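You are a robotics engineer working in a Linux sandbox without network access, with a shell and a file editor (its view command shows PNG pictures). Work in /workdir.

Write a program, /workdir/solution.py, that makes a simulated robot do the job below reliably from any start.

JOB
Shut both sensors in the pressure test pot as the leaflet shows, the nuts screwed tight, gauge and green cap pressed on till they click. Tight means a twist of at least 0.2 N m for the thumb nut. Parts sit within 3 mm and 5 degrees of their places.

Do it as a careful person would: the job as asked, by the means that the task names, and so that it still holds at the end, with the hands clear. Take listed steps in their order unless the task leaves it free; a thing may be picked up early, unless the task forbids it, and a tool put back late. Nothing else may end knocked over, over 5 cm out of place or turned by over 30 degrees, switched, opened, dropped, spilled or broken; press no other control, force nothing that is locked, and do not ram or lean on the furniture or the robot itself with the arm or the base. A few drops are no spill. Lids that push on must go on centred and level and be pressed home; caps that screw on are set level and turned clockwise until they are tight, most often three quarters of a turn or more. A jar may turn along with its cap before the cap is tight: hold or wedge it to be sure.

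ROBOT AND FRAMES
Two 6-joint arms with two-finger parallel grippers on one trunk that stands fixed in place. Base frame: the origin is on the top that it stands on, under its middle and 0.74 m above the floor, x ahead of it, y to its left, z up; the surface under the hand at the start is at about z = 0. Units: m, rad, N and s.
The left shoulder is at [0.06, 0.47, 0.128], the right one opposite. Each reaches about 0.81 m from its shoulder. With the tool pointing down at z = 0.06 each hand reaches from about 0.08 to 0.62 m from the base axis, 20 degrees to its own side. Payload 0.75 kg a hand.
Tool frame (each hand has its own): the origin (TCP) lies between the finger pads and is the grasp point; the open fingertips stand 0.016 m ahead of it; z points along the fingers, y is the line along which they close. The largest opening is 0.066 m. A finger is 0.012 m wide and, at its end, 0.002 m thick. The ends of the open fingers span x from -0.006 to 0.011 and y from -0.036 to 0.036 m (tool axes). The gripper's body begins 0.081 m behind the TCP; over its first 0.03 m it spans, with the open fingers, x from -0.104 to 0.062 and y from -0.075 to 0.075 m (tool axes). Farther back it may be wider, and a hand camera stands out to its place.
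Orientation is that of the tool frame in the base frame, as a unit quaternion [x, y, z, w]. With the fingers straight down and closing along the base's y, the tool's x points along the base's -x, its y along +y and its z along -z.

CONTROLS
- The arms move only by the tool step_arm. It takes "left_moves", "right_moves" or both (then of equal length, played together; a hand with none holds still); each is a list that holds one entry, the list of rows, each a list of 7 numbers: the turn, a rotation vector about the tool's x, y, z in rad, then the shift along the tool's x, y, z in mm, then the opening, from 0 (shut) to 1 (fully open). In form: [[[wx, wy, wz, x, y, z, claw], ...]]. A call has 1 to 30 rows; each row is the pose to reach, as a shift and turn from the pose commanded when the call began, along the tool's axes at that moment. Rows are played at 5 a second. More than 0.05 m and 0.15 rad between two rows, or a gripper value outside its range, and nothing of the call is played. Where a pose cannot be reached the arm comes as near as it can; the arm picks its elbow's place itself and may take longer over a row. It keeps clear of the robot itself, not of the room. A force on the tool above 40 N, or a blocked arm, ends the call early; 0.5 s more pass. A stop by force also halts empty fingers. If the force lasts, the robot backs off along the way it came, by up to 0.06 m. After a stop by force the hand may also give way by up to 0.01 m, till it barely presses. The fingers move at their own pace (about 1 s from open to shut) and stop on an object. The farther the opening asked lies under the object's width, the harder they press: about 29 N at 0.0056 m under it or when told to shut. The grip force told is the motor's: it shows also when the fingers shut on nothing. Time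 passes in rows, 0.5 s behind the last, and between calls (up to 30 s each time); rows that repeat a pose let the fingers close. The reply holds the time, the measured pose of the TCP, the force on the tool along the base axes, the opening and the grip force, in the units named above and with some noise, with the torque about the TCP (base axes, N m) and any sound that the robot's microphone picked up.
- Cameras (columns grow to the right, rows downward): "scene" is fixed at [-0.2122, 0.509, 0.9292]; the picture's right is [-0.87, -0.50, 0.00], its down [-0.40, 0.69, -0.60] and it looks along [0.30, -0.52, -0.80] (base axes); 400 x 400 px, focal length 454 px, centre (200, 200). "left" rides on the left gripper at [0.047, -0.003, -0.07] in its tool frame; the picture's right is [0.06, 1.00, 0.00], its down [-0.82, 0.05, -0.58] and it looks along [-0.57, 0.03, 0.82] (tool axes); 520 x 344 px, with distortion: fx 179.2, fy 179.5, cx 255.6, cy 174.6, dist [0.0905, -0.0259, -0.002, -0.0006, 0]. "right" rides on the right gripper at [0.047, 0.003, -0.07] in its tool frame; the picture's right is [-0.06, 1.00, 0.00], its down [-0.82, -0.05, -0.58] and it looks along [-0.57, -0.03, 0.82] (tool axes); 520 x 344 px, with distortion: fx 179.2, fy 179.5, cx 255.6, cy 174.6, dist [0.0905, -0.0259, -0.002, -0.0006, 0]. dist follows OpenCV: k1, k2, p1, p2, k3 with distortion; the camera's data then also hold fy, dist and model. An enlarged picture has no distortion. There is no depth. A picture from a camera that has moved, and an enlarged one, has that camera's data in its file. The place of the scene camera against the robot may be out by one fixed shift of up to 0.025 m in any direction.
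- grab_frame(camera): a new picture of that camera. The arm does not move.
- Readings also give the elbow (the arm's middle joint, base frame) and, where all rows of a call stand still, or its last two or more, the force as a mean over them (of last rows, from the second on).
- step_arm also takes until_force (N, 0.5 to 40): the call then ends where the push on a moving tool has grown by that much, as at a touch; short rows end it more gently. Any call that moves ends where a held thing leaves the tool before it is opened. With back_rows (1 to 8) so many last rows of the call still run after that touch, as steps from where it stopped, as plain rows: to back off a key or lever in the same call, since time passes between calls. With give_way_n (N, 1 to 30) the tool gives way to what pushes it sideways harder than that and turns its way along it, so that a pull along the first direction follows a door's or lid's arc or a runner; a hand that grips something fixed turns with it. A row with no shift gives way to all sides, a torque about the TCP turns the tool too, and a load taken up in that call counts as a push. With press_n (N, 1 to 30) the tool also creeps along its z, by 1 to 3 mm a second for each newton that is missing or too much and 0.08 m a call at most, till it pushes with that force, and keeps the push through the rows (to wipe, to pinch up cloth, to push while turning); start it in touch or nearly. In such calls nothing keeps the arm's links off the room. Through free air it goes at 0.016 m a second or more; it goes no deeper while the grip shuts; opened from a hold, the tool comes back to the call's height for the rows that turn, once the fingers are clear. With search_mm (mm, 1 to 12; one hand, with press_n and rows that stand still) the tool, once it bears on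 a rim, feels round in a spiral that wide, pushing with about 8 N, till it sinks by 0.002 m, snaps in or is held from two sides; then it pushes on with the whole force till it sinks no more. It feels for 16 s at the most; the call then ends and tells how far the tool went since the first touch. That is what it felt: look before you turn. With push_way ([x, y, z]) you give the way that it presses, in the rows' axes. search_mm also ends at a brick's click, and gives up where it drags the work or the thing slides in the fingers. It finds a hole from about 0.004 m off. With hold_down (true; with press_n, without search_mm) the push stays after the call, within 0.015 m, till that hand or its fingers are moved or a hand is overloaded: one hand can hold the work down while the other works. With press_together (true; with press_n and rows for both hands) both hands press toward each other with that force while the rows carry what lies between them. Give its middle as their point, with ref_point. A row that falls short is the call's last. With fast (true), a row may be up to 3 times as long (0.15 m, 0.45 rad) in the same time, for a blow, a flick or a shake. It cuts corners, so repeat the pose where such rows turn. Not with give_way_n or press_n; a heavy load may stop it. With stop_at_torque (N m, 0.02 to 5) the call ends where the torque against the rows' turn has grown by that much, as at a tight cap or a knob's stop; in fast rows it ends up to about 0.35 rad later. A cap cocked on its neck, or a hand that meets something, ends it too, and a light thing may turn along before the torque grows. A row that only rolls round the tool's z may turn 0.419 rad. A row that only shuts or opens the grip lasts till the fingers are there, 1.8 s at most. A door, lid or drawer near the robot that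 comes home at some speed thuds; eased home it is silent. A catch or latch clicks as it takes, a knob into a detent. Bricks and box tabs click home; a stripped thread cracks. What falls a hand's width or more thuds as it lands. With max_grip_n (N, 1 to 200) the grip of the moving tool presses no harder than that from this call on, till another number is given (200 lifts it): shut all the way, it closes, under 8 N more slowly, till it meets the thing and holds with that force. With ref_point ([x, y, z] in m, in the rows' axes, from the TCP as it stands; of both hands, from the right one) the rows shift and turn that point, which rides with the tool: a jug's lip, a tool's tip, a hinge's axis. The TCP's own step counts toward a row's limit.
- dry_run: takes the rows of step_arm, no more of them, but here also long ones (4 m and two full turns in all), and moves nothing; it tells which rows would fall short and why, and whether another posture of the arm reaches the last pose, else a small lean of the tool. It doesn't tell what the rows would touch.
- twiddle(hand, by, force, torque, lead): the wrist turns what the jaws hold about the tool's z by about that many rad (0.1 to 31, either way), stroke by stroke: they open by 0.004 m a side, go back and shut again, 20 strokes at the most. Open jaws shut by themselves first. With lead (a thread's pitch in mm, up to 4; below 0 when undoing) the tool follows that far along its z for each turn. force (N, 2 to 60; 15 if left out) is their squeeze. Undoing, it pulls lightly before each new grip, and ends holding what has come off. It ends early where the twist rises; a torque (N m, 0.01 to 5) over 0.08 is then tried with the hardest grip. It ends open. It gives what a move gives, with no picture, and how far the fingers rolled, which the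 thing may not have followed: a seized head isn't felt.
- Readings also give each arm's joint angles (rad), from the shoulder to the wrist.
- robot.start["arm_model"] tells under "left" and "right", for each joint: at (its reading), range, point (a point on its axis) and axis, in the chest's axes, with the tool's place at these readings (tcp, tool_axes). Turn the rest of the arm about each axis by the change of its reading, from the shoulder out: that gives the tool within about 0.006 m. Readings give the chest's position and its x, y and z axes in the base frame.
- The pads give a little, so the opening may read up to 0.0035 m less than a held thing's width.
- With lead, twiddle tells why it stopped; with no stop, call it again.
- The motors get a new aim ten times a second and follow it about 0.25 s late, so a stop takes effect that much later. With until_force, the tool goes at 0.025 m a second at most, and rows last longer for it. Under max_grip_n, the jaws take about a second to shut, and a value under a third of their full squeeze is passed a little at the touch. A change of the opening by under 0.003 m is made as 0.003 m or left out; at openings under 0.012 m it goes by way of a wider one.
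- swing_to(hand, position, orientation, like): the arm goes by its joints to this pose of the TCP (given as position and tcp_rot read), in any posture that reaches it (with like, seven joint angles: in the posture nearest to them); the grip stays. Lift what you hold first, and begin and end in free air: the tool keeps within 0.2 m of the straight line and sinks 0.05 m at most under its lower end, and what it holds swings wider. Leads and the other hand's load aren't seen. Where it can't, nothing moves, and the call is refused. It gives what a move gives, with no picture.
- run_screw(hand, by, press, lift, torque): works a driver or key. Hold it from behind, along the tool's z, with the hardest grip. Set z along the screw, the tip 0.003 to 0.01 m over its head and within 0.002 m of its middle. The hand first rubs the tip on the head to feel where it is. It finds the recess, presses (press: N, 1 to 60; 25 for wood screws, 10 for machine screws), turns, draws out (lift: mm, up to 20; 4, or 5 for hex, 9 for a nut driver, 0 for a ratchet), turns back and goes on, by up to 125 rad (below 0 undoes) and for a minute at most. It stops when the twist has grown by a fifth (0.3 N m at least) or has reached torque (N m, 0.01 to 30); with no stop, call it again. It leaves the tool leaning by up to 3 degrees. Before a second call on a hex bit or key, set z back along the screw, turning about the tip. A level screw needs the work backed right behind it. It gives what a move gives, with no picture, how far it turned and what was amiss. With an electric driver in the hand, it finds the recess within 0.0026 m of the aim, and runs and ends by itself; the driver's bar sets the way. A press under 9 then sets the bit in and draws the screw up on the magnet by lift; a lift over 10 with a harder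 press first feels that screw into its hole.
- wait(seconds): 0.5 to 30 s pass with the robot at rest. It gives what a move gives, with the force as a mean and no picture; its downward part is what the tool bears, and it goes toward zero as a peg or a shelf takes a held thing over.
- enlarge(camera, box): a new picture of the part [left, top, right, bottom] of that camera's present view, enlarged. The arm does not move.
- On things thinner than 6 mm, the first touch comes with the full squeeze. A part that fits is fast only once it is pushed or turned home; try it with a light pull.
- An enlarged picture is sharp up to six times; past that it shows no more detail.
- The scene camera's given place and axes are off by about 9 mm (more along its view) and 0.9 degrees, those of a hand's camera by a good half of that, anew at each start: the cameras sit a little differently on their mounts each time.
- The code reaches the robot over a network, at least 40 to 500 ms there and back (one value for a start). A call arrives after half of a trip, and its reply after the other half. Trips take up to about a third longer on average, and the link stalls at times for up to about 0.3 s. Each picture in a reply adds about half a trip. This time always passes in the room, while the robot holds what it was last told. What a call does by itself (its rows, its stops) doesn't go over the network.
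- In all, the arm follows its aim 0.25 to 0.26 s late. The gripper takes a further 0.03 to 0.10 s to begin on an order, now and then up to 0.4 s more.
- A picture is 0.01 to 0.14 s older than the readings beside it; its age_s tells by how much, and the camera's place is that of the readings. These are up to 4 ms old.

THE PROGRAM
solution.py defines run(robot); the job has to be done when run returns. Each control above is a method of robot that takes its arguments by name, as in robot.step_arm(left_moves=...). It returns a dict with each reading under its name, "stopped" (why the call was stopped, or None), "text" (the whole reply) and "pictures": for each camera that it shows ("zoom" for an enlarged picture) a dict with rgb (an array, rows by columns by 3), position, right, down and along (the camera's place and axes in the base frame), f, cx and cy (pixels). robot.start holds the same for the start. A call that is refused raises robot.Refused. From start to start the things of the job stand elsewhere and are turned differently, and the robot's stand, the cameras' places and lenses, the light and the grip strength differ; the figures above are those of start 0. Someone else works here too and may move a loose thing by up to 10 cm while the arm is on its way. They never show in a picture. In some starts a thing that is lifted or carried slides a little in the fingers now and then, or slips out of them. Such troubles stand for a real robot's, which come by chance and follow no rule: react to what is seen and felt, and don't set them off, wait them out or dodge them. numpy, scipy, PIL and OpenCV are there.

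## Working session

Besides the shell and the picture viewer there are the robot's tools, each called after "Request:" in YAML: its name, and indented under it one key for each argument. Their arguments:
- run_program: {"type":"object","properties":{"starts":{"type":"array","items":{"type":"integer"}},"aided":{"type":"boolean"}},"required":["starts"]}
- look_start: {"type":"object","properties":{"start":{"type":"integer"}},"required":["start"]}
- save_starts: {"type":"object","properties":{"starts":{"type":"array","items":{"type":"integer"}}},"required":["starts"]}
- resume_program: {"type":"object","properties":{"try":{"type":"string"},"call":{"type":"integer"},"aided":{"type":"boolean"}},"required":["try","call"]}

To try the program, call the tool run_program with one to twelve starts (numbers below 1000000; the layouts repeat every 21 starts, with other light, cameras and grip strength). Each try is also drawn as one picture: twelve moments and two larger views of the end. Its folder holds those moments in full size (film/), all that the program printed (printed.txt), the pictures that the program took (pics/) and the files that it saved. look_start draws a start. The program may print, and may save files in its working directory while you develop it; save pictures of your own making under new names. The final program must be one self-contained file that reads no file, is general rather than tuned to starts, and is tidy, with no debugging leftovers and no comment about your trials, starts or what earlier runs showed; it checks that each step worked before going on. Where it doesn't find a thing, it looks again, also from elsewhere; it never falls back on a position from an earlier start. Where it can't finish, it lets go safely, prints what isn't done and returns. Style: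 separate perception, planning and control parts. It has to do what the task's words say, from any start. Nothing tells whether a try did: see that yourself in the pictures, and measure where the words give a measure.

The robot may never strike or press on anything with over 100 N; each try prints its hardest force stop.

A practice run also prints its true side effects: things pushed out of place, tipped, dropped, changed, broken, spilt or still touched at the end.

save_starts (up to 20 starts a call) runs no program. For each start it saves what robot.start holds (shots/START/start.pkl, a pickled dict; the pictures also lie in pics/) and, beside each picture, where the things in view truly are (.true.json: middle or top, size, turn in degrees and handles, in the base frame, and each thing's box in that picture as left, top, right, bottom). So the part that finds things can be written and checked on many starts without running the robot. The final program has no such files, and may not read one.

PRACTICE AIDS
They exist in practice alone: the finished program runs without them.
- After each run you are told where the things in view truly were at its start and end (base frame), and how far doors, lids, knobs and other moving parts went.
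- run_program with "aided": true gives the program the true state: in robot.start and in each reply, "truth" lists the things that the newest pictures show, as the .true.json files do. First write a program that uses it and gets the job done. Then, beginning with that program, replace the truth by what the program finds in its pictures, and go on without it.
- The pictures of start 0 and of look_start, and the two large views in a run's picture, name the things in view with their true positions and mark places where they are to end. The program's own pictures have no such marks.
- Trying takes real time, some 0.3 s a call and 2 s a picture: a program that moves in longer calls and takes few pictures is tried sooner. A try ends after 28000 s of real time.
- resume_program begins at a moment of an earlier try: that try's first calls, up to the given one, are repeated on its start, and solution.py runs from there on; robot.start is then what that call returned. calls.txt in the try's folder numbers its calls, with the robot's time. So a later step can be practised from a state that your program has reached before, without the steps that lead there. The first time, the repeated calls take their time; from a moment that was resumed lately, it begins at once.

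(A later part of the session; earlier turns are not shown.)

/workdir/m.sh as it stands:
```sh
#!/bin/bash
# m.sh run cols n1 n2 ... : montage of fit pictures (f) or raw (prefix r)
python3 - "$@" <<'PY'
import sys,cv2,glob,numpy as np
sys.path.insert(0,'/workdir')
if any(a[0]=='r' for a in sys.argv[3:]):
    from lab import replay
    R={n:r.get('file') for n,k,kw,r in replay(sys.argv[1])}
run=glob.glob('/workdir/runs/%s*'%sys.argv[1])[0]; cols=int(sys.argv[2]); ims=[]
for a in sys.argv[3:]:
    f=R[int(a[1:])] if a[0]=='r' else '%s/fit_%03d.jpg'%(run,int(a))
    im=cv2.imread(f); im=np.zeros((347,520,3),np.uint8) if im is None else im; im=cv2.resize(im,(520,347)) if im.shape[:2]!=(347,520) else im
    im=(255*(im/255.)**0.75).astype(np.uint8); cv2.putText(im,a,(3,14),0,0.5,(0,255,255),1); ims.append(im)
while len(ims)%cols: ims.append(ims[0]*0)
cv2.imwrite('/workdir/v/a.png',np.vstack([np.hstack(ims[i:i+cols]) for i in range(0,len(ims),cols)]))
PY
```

Request:
run_program:
  starts: [55,56,58,59,60,61,62,63,64,65,66,67]

```text
start 55: the program ran to its end; ended at 1277 s after 653 calls; force stops 0; side effects: none; picture: runs/056_start55/film.png
truly, at the start (base frame, m): test pot base middle [0.177, -0.053, 0.065], turned -82.0 degrees; lower seal middle [0.037, 0.129, 0.012], turned -89.0 degrees; sensor cradle middle [0.078, 0.309, 0.01], turned -88.0 degrees; finished sensor middle [0.025, -0.229, 0.038], turned -100.0 degrees; finished sensor middle [0.058, -0.235, 0.038], turned -100.0 degrees; clear barrel middle [0.191, 0.32, 0.045], turned -78.0 degrees; upper seal middle [0.244, 0.117, 0.004], turned -81.0 degrees; pot lid middle [0.288, -0.243, 0.018], turned -79.0 degrees; thumb nut middle [0.128, -0.305, 0.008], turned -111.0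 degrees; thumb nut middle [0.311, -0.384, 0.008], turned -74.0 degrees; pressure gauge middle [0.028, -0.307, 0.027], turned -100.0 degrees; inlet cap middle [0.168, -0.348, 0.007], turned -61.0 degrees; safety goggles middle [0.6, 0.49, 0.037], turned -76.0 degrees; leaflet middle [0.517, -0.157, 0.133], turned -95.0 degrees; sensor holder middle [0.036, -0.261, 0.008], turned -100.0 degrees
truly, at the end (base frame, m): test pot base middle [0.175, -0.054, 0.065], turned -82.0 degrees; lower seal middle [0.19, -0.052, 0.017], turned -93.0 degrees; sensor cradle middle [0.19, -0.052, 0.036], turned -82.0 degrees; finished sensor middle [0.181, -0.053, 0.067], turned -82.0 degrees; finished sensor middle [0.2, -0.05, 0.067], turned -82.0 degrees; clear barrel middle [0.19, -0.051, 0.065], turned -87.0 degrees; upper seal middle [0.189, -0.052, 0.109], turned -130.0 degrees; pot lid middle [0.19, -0.052, 0.125], turned -82.0 degrees; thumb nut middle [0.152, -0.003, 0.128], turned 125.0 degrees; thumb nut middle [0.251, -0.043, 0.128], turned -134.0 degrees; thumb nut middle [0.167, -0.109, 0.128], turned -148.0 degrees; pressure gauge middle [0.19, -0.052, 0.153], turned -54.0 degrees; inlet cap middle [0.1, -0.064, 0.031], turned 109.0 degrees; safety goggles middle [0.6, 0.49, 0.037], turned -76.0 degrees; leaflet middle [0.517, -0.157, 0.133], turned -95.0 degrees; sensor holder middle [0.036, -0.261, 0.008], turned -100.0 degrees
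[653] The pot is shut.

start 56: the program ran to its end; ended at 1442 s after 691 calls; force stops 0; side effects: none; picture: runs/056_start56/film.png
truly, at the start (base frame, m): test pot base middle [0.203, -0.002, 0.065], turned -94.0 degrees; lower seal middle [0.014, 0.133, 0.012], turned -94.0 degrees; sensor cradle middle [0.05, 0.26, 0.01], turned -110.0 degrees; finished sensor middle [0.056, -0.186, 0.038], turned -88.0 degrees; finished sensor middle [0.09, -0.185, 0.038], turned -88.0 degrees; clear barrel middle [0.289, 0.316, 0.045], turned -78.0 degrees; upper seal middle [0.196, 0.167, 0.004], turned -111.0 degrees; pot lid middle [0.282, -0.214, 0.018], turned -87.0 degrees; thumb nut middle [0.171, -0.239, 0.008], turned -59.0 degrees; thumb nut middle [0.109, -0.335, 0.008], turned -115.0 degrees; thumb nut middle [0.24, -0.377, 0.008], turned -111.0 degrees; pressure gauge middle [0.076, -0.262, 0.027], turned -88.0 degrees; inlet cap middle [0.193, -0.38, 0.007], turned -101.0 degrees; safety goggles middle [0.6, 0.54, 0.037], turned -76.0 degrees; leaflet middle [0.509, 0.118, 0.133], turned -100.0 degrees; sensor holder middle [0.074, -0.216, 0.008], turned -88.0 degrees
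truly, at the end (base frame, m): test pot base middle [0.201, -0.007, 0.065], turned -95.0 degrees; lower seal middle [0.215, -0.008, 0.017], turned -58.0 degrees; sensor cradle middle [0.216, -0.008, 0.036], turned -94.0 degrees; finished sensor middle [0.205, -0.008, 0.067], turned -94.0 degrees; finished sensor middle [0.226, -0.009, 0.067], turned -94.0 degrees; clear barrel middle [0.216, -0.008, 0.065], turned -120.0 degrees; pot lid middle [0.216, -0.008, 0.125], turned -95.0 degrees; thumb nut middle [0.278, -0.013, 0.128], turned -175.0 degrees; thumb nut middle [0.18, -0.059, 0.128], turned 164.0 degrees; thumb nut middle [0.19, 0.048, 0.128], turned 177.0 degrees; pressure gauge middle [0.216, -0.008, 0.153], turned -53.0 degrees; inlet cap middle [0.125, 0.0, 0.031], turned 14.0 degrees; safety goggles middle [0.6, 0.54, 0.037], turned -76.0 degrees; leaflet middle [0.509, 0.118, 0.133], turned -100.0 degrees; sensor holder middle [0.074, -0.216, 0.008], turned -88.0 degrees
[691] The pot is shut.

start 58: the program ran to its end; ended at 1536 s after 705 calls; force stops 0; side effects: none; picture: runs/056_start58/film.png
truly, at the start (base frame, m): test pot base middle [0.156, 0.019, 0.065], turned 94.0 degrees; lower seal middle [0.218, -0.182, 0.012], turned 98.0 degrees; sensor cradle middle [0.192, -0.338, 0.01], turned 102.0 degrees; finished sensor middle [0.278, 0.19, 0.038], turned 92.0 degrees; finished sensor middle [0.244, 0.189, 0.038], turned 92.0 degrees; clear barrel middle [0.054, -0.309, 0.045], turned 91.0 degrees; upper seal middle [0.047, -0.161, 0.004], turned 65.0 degrees; pot lid middle [0.069, 0.21, 0.018], turned 93.0 degrees; thumb nut middle [0.161, 0.33, 0.008], turned 118.0 degrees; thumb nut middle [0.103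, 0.327, 0.008], turned 102.0 degrees; thumb nut middle [0.013, 0.327, 0.008], turned 89.0 degrees; pressure gauge middle [0.258, 0.266, 0.027], turned 92.0 degrees; inlet cap middle [0.332, 0.324, 0.007], turned 109.0 degrees; sensor holder middle [0.26, 0.22, 0.008], turned 92.0 degrees; seal rest middle [0.218, -0.182, 0.005], turned 98.0 degrees
truly, at the end (base frame, m): test pot base middle [0.157, 0.02, 0.065], turned 93.0 degrees; lower seal middle [0.142, 0.02, 0.017], turned 102.0 degrees; sensor cradle middle [0.142, 0.02, 0.036], turned -86.0 degrees; finished sensor middle [0.152, 0.021, 0.067], turned 93.0 degrees; finished sensor middle [0.132, 0.019, 0.067], turned 94.0 degrees; clear barrel middle [0.141, 0.02, 0.065], turned 133.0 degrees; pot lid middle [0.142, 0.02, 0.125], turned 93.0 degrees; thumb nut middle [0.08, 0.016, 0.128], turned 30.0 degrees; thumb nut middle [0.176, -0.032, 0.128], turned 141.0 degrees; thumb nut middle [0.17, 0.075, 0.128], turned 36.0 degrees; pressure gauge middle [0.142, 0.02, 0.153], turned 90.0 degrees; inlet cap middle [0.233, 0.025, 0.031], turned 71.0 degrees; sensor holder middle [0.26, 0.22, 0.008], turned 92.0 degrees; seal rest middle [0.218, -0.182, 0.005], turned 98.0 degrees
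[705] The pot is shut.

start 59: the program ran to its end; ended at 1534 s after 762 calls; force stops 0; side effects: none; picture: runs/056_start59/film.png
truly, at the start (base frame, m): test pot base middle [0.181, -0.02, 0.065], turned -92.0 degrees; lower seal middle [0.062, 0.2, 0.012], turned -79.0 degrees; sensor cradle middle [0.058, 0.323, 0.01], turned -113.0 degrees; finished sensor middle [0.023, -0.186, 0.038], turned -105.0 degrees; finished sensor middle [0.056, -0.194, 0.038], turned -105.0 degrees; clear barrel middle [0.222, 0.334, 0.045], turned -86.0 degrees; upper seal middle [0.257, 0.147, 0.004], turned -69.0 degrees; pot lid middle [0.194, -0.206, 0.018], turned -99.0 degrees; thumb nut middle [0.115, -0.358, 0.008], turned -72.0 degrees; thumb nut middle [0.31, -0.275, 0.008], turned -94.0 degrees; thumb nut middle [0.294, -0.352, 0.008], turned -114.0 degrees; pressure gauge middle [0.02, -0.264, 0.027], turned -105.0 degrees; safety goggles middle [0.6, 0.54, 0.037], turned -76.0 degrees; box of wood screws middle [0.64, -0.55, 0.026], turned -98.0 degrees; sensor holder middle [0.032, -0.219, 0.008], turned -105.0 degrees
truly, at the end (base frame, m): test pot base middle [0.187, -0.024, 0.065], turned -92.0 degrees; lower seal middle [0.202, -0.024, 0.017], turned -88.0 degrees; sensor cradle middle [0.202, -0.025, 0.036], turned 88.0 degrees; finished sensor middle [0.192, -0.024, 0.067], turned -92.0 degrees; finished sensor middle [0.212, -0.025, 0.067], turned -92.0 degrees; clear barrel middle [0.202, -0.024, 0.065], turned -91.0 degrees; pot lid middle [0.202, -0.024, 0.125], turned -92.0 degrees; thumb nut middle [0.264, -0.027, 0.128], turned 76.0 degrees; thumb nut middle [0.169, -0.077, 0.128], turned -129.0 degrees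; thumb nut middle [0.173, 0.031, 0.128], turned -144.0 degrees; pressure gauge middle [0.202, -0.024, 0.153], turned -99.0 degrees; inlet cap middle [0.111, -0.021, 0.031], turned -5.0 degrees; safety goggles middle [0.6, 0.54, 0.037], turned -76.0 degrees; box of wood screws middle [0.64, -0.55, 0.026], turned -98.0 degrees; sensor holder middle [0.032, -0.219, 0.008], turned -105.0 degrees
[255] Trouble: the lid is not where it was
[762] The pot is shut.

start 60: the program ran to its end; ended at 1542 s after 700 calls; force stops 0; side effects: none; picture: runs/056_start60/film.png
truly, at the start (base frame, m): test pot base middle [0.155, 0.007, 0.065], turned 91.0 degrees; lower seal middle [0.249, -0.177, 0.012], turned 67.0 degrees; sensor cradle middle [0.194, -0.364, 0.01], turned 80.0 degrees; finished sensor middle [0.305, 0.186, 0.038], turned 109.0 degrees; finished sensor middle [0.273, 0.175, 0.038], turned 109.0 degrees; clear barrel middle [0.084, -0.316, 0.045], turned 98.0 degrees; upper seal middle [0.095, -0.166, 0.004], turned 71.0 degrees; pot lid middle [0.017, 0.202, 0.018], turned 80.0 degrees; thumb nut middle [0.163, 0.225, 0.008], turned 90.0 degrees; thumb nut middle [0.094, 0.348, 0.008], turned 129.0 degrees; thumb nut middle [0.01, 0.339, 0.008], turned 76.0 degrees; pressure gauge middle [0.264, 0.252, 0.027], turned 109.0 degrees; sensor holder middle [0.279, 0.208, 0.008], turned 109.0 degrees; seal rest middle [0.249, -0.177, 0.005], turned 67.0 degrees
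truly, at the end (base frame, m): test pot base middle [0.156, 0.009, 0.065], turned 88.0 degrees; lower seal middle [0.141, 0.009, 0.017], turned 73.0 degrees; sensor cradle middle [0.141, 0.01, 0.036], turned -92.0 degrees; finished sensor middle [0.15, 0.01, 0.067], turned 88.0 degrees; finished sensor middle [0.131, 0.011, 0.067], turned 88.0 degrees; clear barrel middle [0.141, 0.01, 0.065], turned 177.0 degrees; pot lid middle [0.14, 0.01, 0.125], turned 87.0 degrees; thumb nut middle [0.079, 0.012, 0.128], turned -10.0 degrees; thumb nut middle [0.17, -0.045, 0.128], turned -113.0 degrees; thumb nut middle [0.174, 0.062, 0.128], turned 9.0 degrees; pressure gauge middle [0.14, 0.01, 0.153], turned 105.0 degrees; inlet cap middle [0.232, 0.006, 0.031], turned 90.0 degrees; sensor holder middle [0.279, 0.208, 0.008], turned 109.0 degrees; seal rest middle [0.249, -0.176, 0.005], turned 68.0 degrees
[57] Trouble: the cradle is not where it was
[93] STOPPED stopped in row 7 (right hand): the held thing left the tool; the commanded pose is now the measured one
[95] Trouble: something has slipped from the right hand
[700] The pot is shut.

start 61: the program ran to its end; ended at 1455 s after 766 calls; force stops 0; side effects: none; picture: runs/056_start61/film.png
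truly, at the start (base frame, m): test pot base middle [0.224, 0.0, 0.065], turned -85.0 degrees; lower seal middle [0.056, 0.197, 0.012], turned -101.0 degrees; sensor cradle middle [0.05, 0.331, 0.01], turned -91.0 degrees; finished sensor middle [0.075, -0.13, 0.038], turned -87.0 degrees; clear barrel middle [0.205, 0.319, 0.045], turned -98.0 degrees; upper seal middle [0.231, 0.167, 0.004], turned -103.0 degrees; pot lid middle [0.206, -0.206, 0.018], turned -99.0 degrees; thumb nut middle [0.147, -0.369, 0.008], turned -86.0 degrees; thumb nut middle [0.193, -0.366, 0.008], turned -99.0 degrees; thumb nut middle [0.336, -0.336, 0.008], turned -90.0 degrees; pressure gauge middle [0.062, -0.207, 0.027], turned -87.0 degrees; inlet cap middle [0.001, -0.274, 0.007], turned -64.0 degrees; safety goggles middle [0.6, 0.54, 0.037], turned -76.0 degrees; box of wood screws middle [0.64, -0.55, 0.026], turned -98.0 degrees
truly, at the end (base frame, m): test pot base middle [0.225, 0.006, 0.065], turned -87.0 degrees; lower seal middle [0.24, 0.008, 0.017], turned -74.0 degrees; sensor cradle middle [0.24, 0.007, 0.036], turned -87.0 degrees; finished sensor middle [0.231, 0.007, 0.067], turned -87.0 degrees; finished sensor middle [0.251, 0.008, 0.067], turned -87.0 degrees; clear barrel middle [0.24, 0.007, 0.065], turned -93.0 degrees; pot lid middle [0.241, 0.007, 0.125], turned -87.0 degrees; thumb nut middle [0.302, 0.011, 0.128], turned 108.0 degrees; thumb nut middle [0.206, 0.059, 0.128], turned 148.0 degrees; thumb nut middle [0.212, -0.048, 0.128], turned -103.0 degrees; pressure gauge middle [0.241, 0.007, 0.153], turned -78.0 degrees; inlet cap middle [0.149, 0.002, 0.031], turned -46.0 degrees; safety goggles middle [0.6, 0.54, 0.037], turned -76.0 degrees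; box of wood screws middle [0.64, -0.55, 0.026], turned -98.0 degrees
[187] Trouble: the barrel is not where it was
[766] The pot is shut.

start 62: the program ran to its end; ended at 1510 s after 789 calls; force stops 0; side effects: none; picture: runs/056_start62/film.png
truly, at the start (base frame, m): test pot base middle [0.212, 0.02, 0.065], turned -96.0 degrees; lower seal middle [0.061, 0.201, 0.012], turned -109.0 degrees; sensor cradle middle [0.015, 0.337, 0.01], turned -73.0 degrees; finished sensor middle [0.03, -0.185, 0.038], turned -83.0 degrees; finished sensor middle [0.064, -0.181, 0.038], turned -83.0 degrees; clear barrel middle [0.234, 0.362, 0.045], turned -80.0 degrees; upper seal middle [0.285, 0.193, 0.004], turned -111.0 degrees; pot lid middle [0.299, -0.188, 0.018], turned -77.0 degrees; thumb nut middle [0.152, -0.264, 0.008], turned -108.0 degrees; thumb nut middle [0.19, -0.349, 0.008], turned -111.0 degrees; thumb nut middle [0.24, -0.357, 0.008], turned -56.0 degrees; pressure gauge middle [0.056, -0.259, 0.027], turned -83.0 degrees; leaflet middle [0.548, 0.011, 0.133], turned -100.0 degrees; seal rest middle [0.061, 0.201, 0.005], turned -109.0 degrees; sensor holder middle [0.051, -0.213, 0.008], turned -83.0 degrees; box of wood screws middle [0.64, -0.55, 0.026], turned -98.0 degrees
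truly, at the end (base frame, m): test pot base middle [0.214, 0.022, 0.065], turned -97.0 degrees; lower seal middle [0.229, 0.02, 0.017], turned -88.0 degrees; sensor cradle middle [0.228, 0.02, 0.036], turned -97.0 degrees; finished sensor middle [0.218, 0.021, 0.067], turned -97.0 degrees; finished sensor middle [0.239, 0.019, 0.067], turned -98.0 degrees; clear barrel middle [0.229, 0.02, 0.065], turned -82.0 degrees; upper seal middle [0.229, 0.02, 0.109], turned -100.0 degrees; pot lid middle [0.229, 0.02, 0.125], turned -97.0 degrees; thumb nut middle [0.29, 0.012, 0.128], turned -120.0 degrees; thumb nut middle [0.191, -0.029, 0.128], turned 155.0 degrees; thumb nut middle [0.205, 0.077, 0.128], turned -145.0 degrees; pressure gauge middle [0.229, 0.02, 0.153], turned -117.0 degrees; inlet cap middle [0.138, 0.031, 0.031], turned -33.0 degrees; leaflet middle [0.548, 0.011, 0.133], turned -100.0 degrees; seal rest middle [0.058, 0.2, 0.005], turned -105.0 degrees; sensor holder middle [0.051, -0.214, 0.008], turned -84.0 degrees
[63] tamp lower seal [-1.18  0.26 -3.45] 3.1
[680] STOPPED stopped in row 8 (right hand): the held thing left the tool; the commanded pose is now the measured one
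[682] Trouble: something has slipped from the right hand
[723] Trouble: the gauge is not in
[789] The pot is shut.

start 63: the program ran to its end; ended at 1288 s after 686 calls; force stops 0; side effects: none; picture: runs/056_start63/film.png
truly, at the start (base frame, m): test pot base middle [0.195, -0.022, 0.065], turned -90.0 degrees; lower seal middle [0.031, 0.144, 0.012], turned -80.0 degrees; sensor cradle middle [-0.01, 0.258, 0.01], turned -88.0 degrees; finished sensor middle [0.041, -0.19, 0.038], turned -68.0 degrees; finished sensor middle [0.072, -0.177, 0.038], turned -68.0 degrees; clear barrel middle [0.189, 0.306, 0.045], turned -89.0 degrees; upper seal middle [0.254, 0.171, 0.004], turned -85.0 degrees; pot lid middle [0.273, -0.213, 0.018], turned -80.0 degrees; thumb nut middle [0.216, -0.366, 0.008], turned -96.0 degrees; thumb nut middle [0.164, -0.373, 0.008], turned -81.0 degrees; thumb nut middle [0.292, -0.349, 0.008], turned -85.0 degrees; pressure gauge middle [0.085, -0.254, 0.027], turned -68.0 degrees; safety goggles middle [0.6, 0.54, 0.037], turned -76.0 degrees; sensor holder middle [0.068, -0.212, 0.008], turned -68.0 degrees
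truly, at the end (base frame, m): test pot base middle [0.198, -0.024, 0.065], turned -91.0 degrees; lower seal middle [0.213, -0.024, 0.017], turned -84.0 degrees; sensor cradle middle [0.213, -0.024, 0.036], turned -90.0 degrees; finished sensor middle [0.203, -0.025, 0.067], turned -90.0 degrees; finished sensor middle [0.223, -0.024, 0.067], turned -90.0 degrees; clear barrel middle [0.213, -0.023, 0.065], turned -90.0 degrees; pot lid middle [0.213, -0.023, 0.125], turned -91.0 degrees; thumb nut middle [0.275, -0.024, 0.128], turned 150.0 degrees; thumb nut middle [0.182, -0.077, 0.128], turned -159.0 degrees; thumb nut middle [0.183, 0.03, 0.128], turned -111.0 degrees; pressure gauge middle [0.213, -0.023, 0.153], turned -65.0 degrees; inlet cap middle [0.122, -0.023, 0.031], turned 52.0 degrees; safety goggles middle [0.6, 0.54, 0.037], turned -76.0 degrees; sensor holder middle [0.068, -0.212, 0.008], turned -68.0 degrees
[686] The pot is shut.

start 64: the program ran to its end; ended at 1563 s after 743 calls; force stops 0; side effects: none; picture: runs/056_start64/film.png
truly, at the start (base frame, m): test pot base middle [0.245, 0.006, 0.065], turned -83.0 degrees; lower seal middle [0.053, 0.201, 0.012], turned -75.0 degrees; sensor cradle middle [0.075, 0.338, 0.01], turned -101.0 degrees; finished sensor middle [0.042, -0.1, 0.038], turned -93.0 degrees; finished sensor middle [0.076, -0.101, 0.038], turned -93.0 degrees; clear barrel middle [0.21, 0.342, 0.045], turned -108.0 degrees; upper seal middle [0.263, 0.182, 0.004], turned -71.0 degrees; pot lid middle [0.204, -0.187, 0.018], turned -97.0 degrees; thumb nut middle [0.137, -0.305, 0.008], turned -90.0 degrees; thumb nut middle [0.318, -0.346, 0.008], turned -89.0 degrees; thumb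 nut middle [0.362, -0.225, 0.008], turned -57.0 degrees; pressure gauge middle [0.056, -0.177, 0.027], turned -93.0 degrees; inlet cap middle [0.19, -0.373, 0.007], turned -116.0 degrees; leaflet middle [0.524, 0.061, 0.133], turned -105.0 degrees; sensor holder middle [0.058, -0.131, 0.008], turned -93.0 degrees; seal rest middle [0.053, 0.201, 0.005], turned -75.0 degrees
truly, at the end (base frame, m): test pot base middle [0.247, 0.009, 0.065], turned -87.0 degrees; lower seal middle [0.261, 0.01, 0.017], turned -80.0 degrees; sensor cradle middle [0.261, 0.01, 0.036], turned 93.0 degrees; finished sensor middle [0.252, 0.01, 0.067], turned -87.0 degrees; finished sensor middle [0.272, 0.011, 0.067], turned -87.0 degrees; clear barrel middle [0.262, 0.011, 0.065], turned -111.0 degrees; upper seal middle [0.261, 0.01, 0.109], turned -83.0 degrees; pot lid middle [0.261, 0.011, 0.125], turned -87.0 degrees; thumb nut middle [0.228, 0.062, 0.128], turned 163.0 degrees; thumb nut middle [0.324, 0.014, 0.128], turned 178.0 degrees; thumb nut middle [0.234, -0.045, 0.128], turned -149.0 degrees; pressure gauge middle [0.261, 0.011, 0.153], turned -78.0 degrees; inlet cap middle [0.171, 0.005, 0.031], turned 118.0 degrees; leaflet middle [0.524, 0.061, 0.133], turned -105.0 degrees; sensor holder middle [0.058, -0.133, 0.008], turned -92.0 degrees; seal rest middle [0.053, 0.201, 0.005], turned -74.0 degrees
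[633] Trouble: the fingers missed the nut 2
[743] The pot is shut.

start 65: the program ran to its end; ended at 1490 s after 766 calls; force stops 0; side effects: none; picture: runs/056_start65/film.png
truly, at the start (base frame, m): test pot base middle [0.206, -0.005, 0.065], turned -88.0 degrees; lower seal middle [0.047, 0.154, 0.012], turned -71.0 degrees; sensor cradle middle [0.031, 0.311, 0.01], turned -103.0 degrees; finished sensor middle [0.013, -0.14, 0.038], turned -87.0 degrees; finished sensor middle [0.047, -0.138, 0.038], turned -87.0 degrees; clear barrel middle [0.187, 0.32, 0.045], turned -79.0 degrees; upper seal middle [0.242, 0.171, 0.004], turned -82.0 degrees; pot lid middle [0.194, -0.211, 0.018], turned -78.0 degrees; thumb nut middle [0.027, -0.307, 0.008], turned -69.0 degrees; thumb nut middle [0.114, -0.355, 0.008], turned -100.0 degrees; thumb nut middle [0.339, -0.315, 0.008], turned -113.0 degrees; pressure gauge middle [0.035, -0.215, 0.027], turned -87.0 degrees; inlet cap middle [0.106, -0.318, 0.007], turned -88.0 degrees; safety goggles middle [0.6, 0.54, 0.037], turned -76.0 degrees
truly, at the end (base frame, m): test pot base middle [0.207, -0.01, 0.065], turned -90.0 degrees; lower seal middle [0.222, -0.009, 0.017], turned -36.0 degrees; sensor cradle middle [0.222, -0.01, 0.036], turned -90.0 degrees; finished sensor middle [0.212, -0.009, 0.067], turned -89.0 degrees; finished sensor middle [0.231, -0.01, 0.067], turned -89.0 degrees; clear barrel middle [0.222, -0.009, 0.065], turned -94.0 degrees; pot lid middle [0.222, -0.009, 0.125], turned -90.0 degrees; thumb nut middle [0.284, -0.009, 0.128], turned -22.0 degrees; thumb nut middle [0.192, -0.063, 0.128], turned 168.0 degrees; thumb nut middle [0.191, 0.044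, 0.128], turned -141.0 degrees; pressure gauge middle [0.222, -0.009, 0.153], turned -84.0 degrees; inlet cap middle [0.131, -0.01, 0.031], turned -3.0 degrees; safety goggles middle [0.6, 0.54, 0.037], turned -76.0 degrees
[209] Trouble: the upper seal is not where it was
[766] The pot is shut.

start 66: the program ran to its end; ended at 1625 s after 776 calls; force stops 0; side effects: none; picture: runs/056_start66/film.png
truly, at the start (base frame, m): test pot base middle [0.186, -0.009, 0.065], turned -88.0 degrees; lower seal middle [0.055, 0.149, 0.012], turned -97.0 degrees; sensor cradle middle [0.045, 0.322, 0.01], turned -110.0 degrees; finished sensor middle [0.049, -0.171, 0.038], turned -103.0 degrees; finished sensor middle [0.083, -0.179, 0.038], turned -103.0 degrees; clear barrel middle [0.221, 0.368, 0.045], turned -116.0 degrees; upper seal middle [0.286, 0.189, 0.004], turned -112.0 degrees; pot lid middle [0.209, -0.203, 0.018], turned -80.0 degrees; thumb nut middle [0.135, -0.343, 0.008], turned -100.0 degrees; thumb nut middle [0.186, -0.368, 0.008], turned -99.0 degrees; thumb nut middle [0.288, -0.345, 0.008], turned -81.0 degrees; pressure gauge middle [0.049, -0.249, 0.027], turned -103.0 degrees; safety goggles middle [0.6, 0.54, 0.037], turned -76.0 degrees; sensor holder middle [0.059, -0.204, 0.008], turned -103.0 degrees; leaflet middle [0.531, -0.084, 0.133], turned -83.0 degrees
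truly, at the end (base frame, m): test pot base middle [0.191, -0.015, 0.065], turned -83.0 degrees; lower seal middle [0.207, -0.013, 0.017], turned -97.0 degrees; sensor cradle middle [0.206, -0.013, 0.036], turned 96.0 degrees; finished sensor middle [0.197, -0.014, 0.067], turned -84.0 degrees; finished sensor middle [0.216, -0.013, 0.067], turned -84.0 degrees; clear barrel middle [0.206, -0.013, 0.065], turned -146.0 degrees; upper seal middle [0.206, -0.013, 0.109], turned -125.0 degrees; pot lid middle [0.207, -0.013, 0.125], turned -84.0 degrees; thumb nut middle [0.182, -0.07, 0.128], turned 177.0 degrees; thumb nut middle [0.268, -0.006, 0.128], turned -7.0 degrees; thumb nut middle [0.169, 0.036, 0.128], turned -88.0 degrees; pressure gauge middle [0.207, -0.013, 0.153], turned -106.0 degrees; inlet cap middle [0.116, -0.024, 0.031], turned -16.0 degrees; safety goggles middle [0.6, 0.54, 0.037], turned -76.0 degrees; sensor holder middle [0.059, -0.204, 0.008], turned -103.0 degrees; leaflet middle [0.531, -0.084, 0.133], turned -83.0 degrees
[191] STOPPED stopped in row 7 (left hand): the held thing left the tool; the commanded pose is now the measured one
[193] Trouble: something has slipped from the left hand
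[311] STOPPED stopped in row 7 (right hand): the held thing left the tool; the commanded pose is now the measured one
[313] Trouble: something has slipped from the right hand
[776] The pot is shut.

start 67: the program ran to its end; ended at 1476 s after 743 calls; force stops 0; side effects: none; picture: runs/056_start67/film.png
truly, at the start (base frame, m): test pot base middle [0.244, -0.001, 0.065], turned -84.0 degrees; lower seal middle [0.045, 0.173, 0.012], turned -80.0 degrees; sensor cradle middle [0.098, 0.344, 0.01], turned -86.0 degrees; finished sensor middle [0.034, -0.183, 0.038], turned -86.0 degrees; finished sensor middle [0.068, -0.18, 0.038], turned -86.0 degrees; clear barrel middle [0.249, 0.328, 0.045], turned -112.0 degrees; upper seal middle [0.274, 0.182, 0.004], turned -84.0 degrees; pot lid middle [0.207, -0.22, 0.018], turned -89.0 degrees; thumb nut middle [0.129, -0.368, 0.008], turned -107.0 degrees; thumb nut middle [0.209, -0.334, 0.008], turned -97.0 degrees; thumb nut middle [0.283, -0.345, 0.008], turned -101.0 degrees; pressure gauge middle [0.056, -0.257, 0.027], turned -86.0 degrees; inlet cap middle [0.004, -0.323, 0.007], turned -82.0 degrees; leaflet middle [0.492, -0.08, 0.133], turned -83.0 degrees; seal rest middle [0.045, 0.173, 0.005], turned -80.0 degrees; sensor holder middle [0.053, -0.211, 0.008], turned -86.0 degrees
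truly, at the end (base frame, m): test pot base middle [0.244, 0.002, 0.065], turned -82.0 degrees; lower seal middle [0.259, 0.004, 0.017], turned -79.0 degrees; sensor cradle middle [0.259, 0.003, 0.036], turned 98.0 degrees; finished sensor middle [0.249, 0.002, 0.067], turned 97.0 degrees; finished sensor middle [0.269, 0.004, 0.067], turned -82.0 degrees; clear barrel middle [0.259, 0.003, 0.065], turned -104.0 degrees; upper seal middle [0.259, 0.004, 0.109], turned -162.0 degrees; pot lid middle [0.259, 0.004, 0.125], turned -82.0 degrees; thumb nut middle [0.236, -0.054, 0.128], turned 148.0 degrees; thumb nut middle [0.32, 0.012, 0.128], turned 106.0 degrees; thumb nut middle [0.221, 0.053, 0.128], turned -135.0 degrees; pressure gauge middle [0.259, 0.004, 0.153], turned -78.0 degrees; inlet cap middle [0.169, -0.009, 0.031], turned -3.0 degrees; leaflet middle [0.492, -0.08, 0.133], turned -83.0 degrees; seal rest middle [0.045, 0.144, 0.005], turned -105.0 degrees; sensor holder middle [0.053, -0.212, 0.008], turned -86.0 degrees
[743] The pot is shut.
```

```bash
cd /workdir; cat runs/056_start67/printed.txt | tail -20; ls runs/056_start67 | grep -v fit_
```

```text
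[743] The pot is shut.
calls.txt
cp_01.pkl
cp_02.pkl
cp_03.pkl
cp_04.pkl
cp_05.pkl
cp_06.pkl
cp_07.pkl
cp_08.pkl
cp_09.pkl
cp_10.pkl
cp_11.pkl
cp_12.pkl
cp_13.pkl
cp_14.pkl
cp_15.pkl
cp_16.pkl
cp_17.pkl
cp_18.pkl
cp_19.pkl
cp_20.pkl
cp_21.pkl
cp_22.pkl
film
film.png
log.pkl
log.txt
pics
printed.txt
solution.py
```

```bash
cd /workdir && grep -v 'votes\|CHECKP\|\]    left\|\]    right\|stroke' runs/056_start67/log.txt | sed -n '1,60p' | cut -c1-260
```

```text
[6|8s]   stock left 
[8|15s]   stock left 
[8|15s] review 1.00
[10|23s]   stock left 
[12|27s]   stock left !gauge:63/0.16/0
[12|27s] review 1.00
[14|33s]   stock right 
[16|40s]   stock right 
[16|40s] review 1.00
[18|48s]   stock right 
[20|52s]   stock right 
[20|52s] review 1.00
[21|52s]   stock scene 
[23|64s]   stock right 
[23|64s] errors 
[23|64s] ===== make room round the base
[23|64s] DONE? base [259.35   0.39  -0.14] {}
[23|64s] ===== put in the lower seal
[23|64s] pick lower seal left at [ 77.57 210.33  25.97] lean 9 to [259.3    0.42  13.86]
[27|78s]   look left lower seal:220/0.98/10
[30|82s]   look left lower seal:215/0.95/3
[35|89s]   look left lower seal:140/0.86/11
[35|89s] held: width 6.2 vs plan [-0.52  0.05 -1.62  2.06 -1.66  0.8 ]
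[37|96s]   look left base:350/0.76/7 lower seal:145/0.91/0
[38|96s]   look right base:524/0.76/6 lower seal:139/1.00/8
[38|96s] inspect lower seal [ -2.08   1.01 130.29] tilt 0.55 change [-0.64 -0.22  1.07 -0.32  2.03  2.18]
[42|106s]   look left base:204/0.57/5 lower seal:97/0.91/26
[43|106s]   look right base:488/0.74/5 lower seal:127/0.99/1
[43|106s] inspect lower seal [ 1.58  0.15 17.8 ] tilt 4.10 change [-0.47  0.1  -0.64  0.5  -0.97 -0.77]
[47|114s] release lower seal [-1.3   0.07  6.73] F [-1.6, 3.9, -2.5]
[50|118s]   look left base:390/0.70/4 lower seal:80/0.75/0
[51|118s]   look right base:561/0.76/2 lower seal:70/0.63/2
[51|118s] DONE? lower seal [-0.29  0.16 -0.82] tilt 0.6 yaw 80.0 truth {}
[51|118s] ===== put in the cradle
[51|118s] pick cradle left at [100.97 316.55  27.39] lean 17 to [ 99.36 317.11   0.  ]
[55|133s]   look left cradle:276/1.00/2
[58|137s]   look left cradle:266/1.00/1
[65|147s]   look left cradle:240/0.96/0
[65|147s] held: width 6.2 vs plan [ 0.15  0.16 -0.03  0.48  0.04  0.88]
[69|163s]   look left cradle:234/0.95/2
[72|169s] release cradle [-113.71  -75.97  -24.99] F [2.2, -2.9, 0.8]
[75|172s]   look left cradle:263/1.00/1
[76|172s]   look right cradle:249/0.98/4
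[76|172s] set aside cradle [171.8  105.14   9.65] tilt 0 {}
[76|172s] pick cradle left at [171.84 102.38  28.87] lean 3 to [258.94  -0.06  25.72]
[81|189s]   look left cradle:321/0.92/1
[84|193s]   look left cradle:317/0.92/1
[89|200s]   look left cradle:274/0.89/0
[89|200s] held: width 6.2 vs plan [ 0.01  0.1   0.15  0.33  0.01 -0.58]
[91|206s]   look left base:301/0.71/5 cradle:192/0.88/0
[92|206s]   look right base:507/0.82/2 cradle:135/0.80/4
[92|206s] inspect cradle [  0.9    0.35 120.5 ] tilt 0.82 change [ 0.11 -0.13  0.15  0.07 -0.26  0.1 ]
[95|213s]   look left base:447/0.65/1 cradle:127/0.89/0
[96|213s]   look right base:477/0.77/0 cradle:111/0.90/7
[96|213s] inspect cradle [-0.24  0.26 10.75] tilt 0.10 change [ 0.21 -0.12 -0.16  0.01  0.08  0.19]
[104|231s]   peck cradle [ 2.62 -1.65  3.65] F [2.0, -5.7, 4.3]
[105|233s]   peck cradle [-0.51  0.32  0.77] F [-3.3, 8.7, -2.8]
[106|233s]   look left base:462/0.64/1 cradle:127/0.89/1
[107|233s]   look right base:471/0.78/1 cradle:109/0.84/4
[107|233s] inspect cradle [-0.17  0.44  0.45] tilt 0.41 change [ 0.24  0.38  0.1   0.34  0.12 -0.32]
```

```bash
cd /workdir && ./m.sh 056_start67 3 r27 r30 r35 r37 r38 r51 r55 r65 r69 r75 r76 r92
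```

```text
(no output)
```

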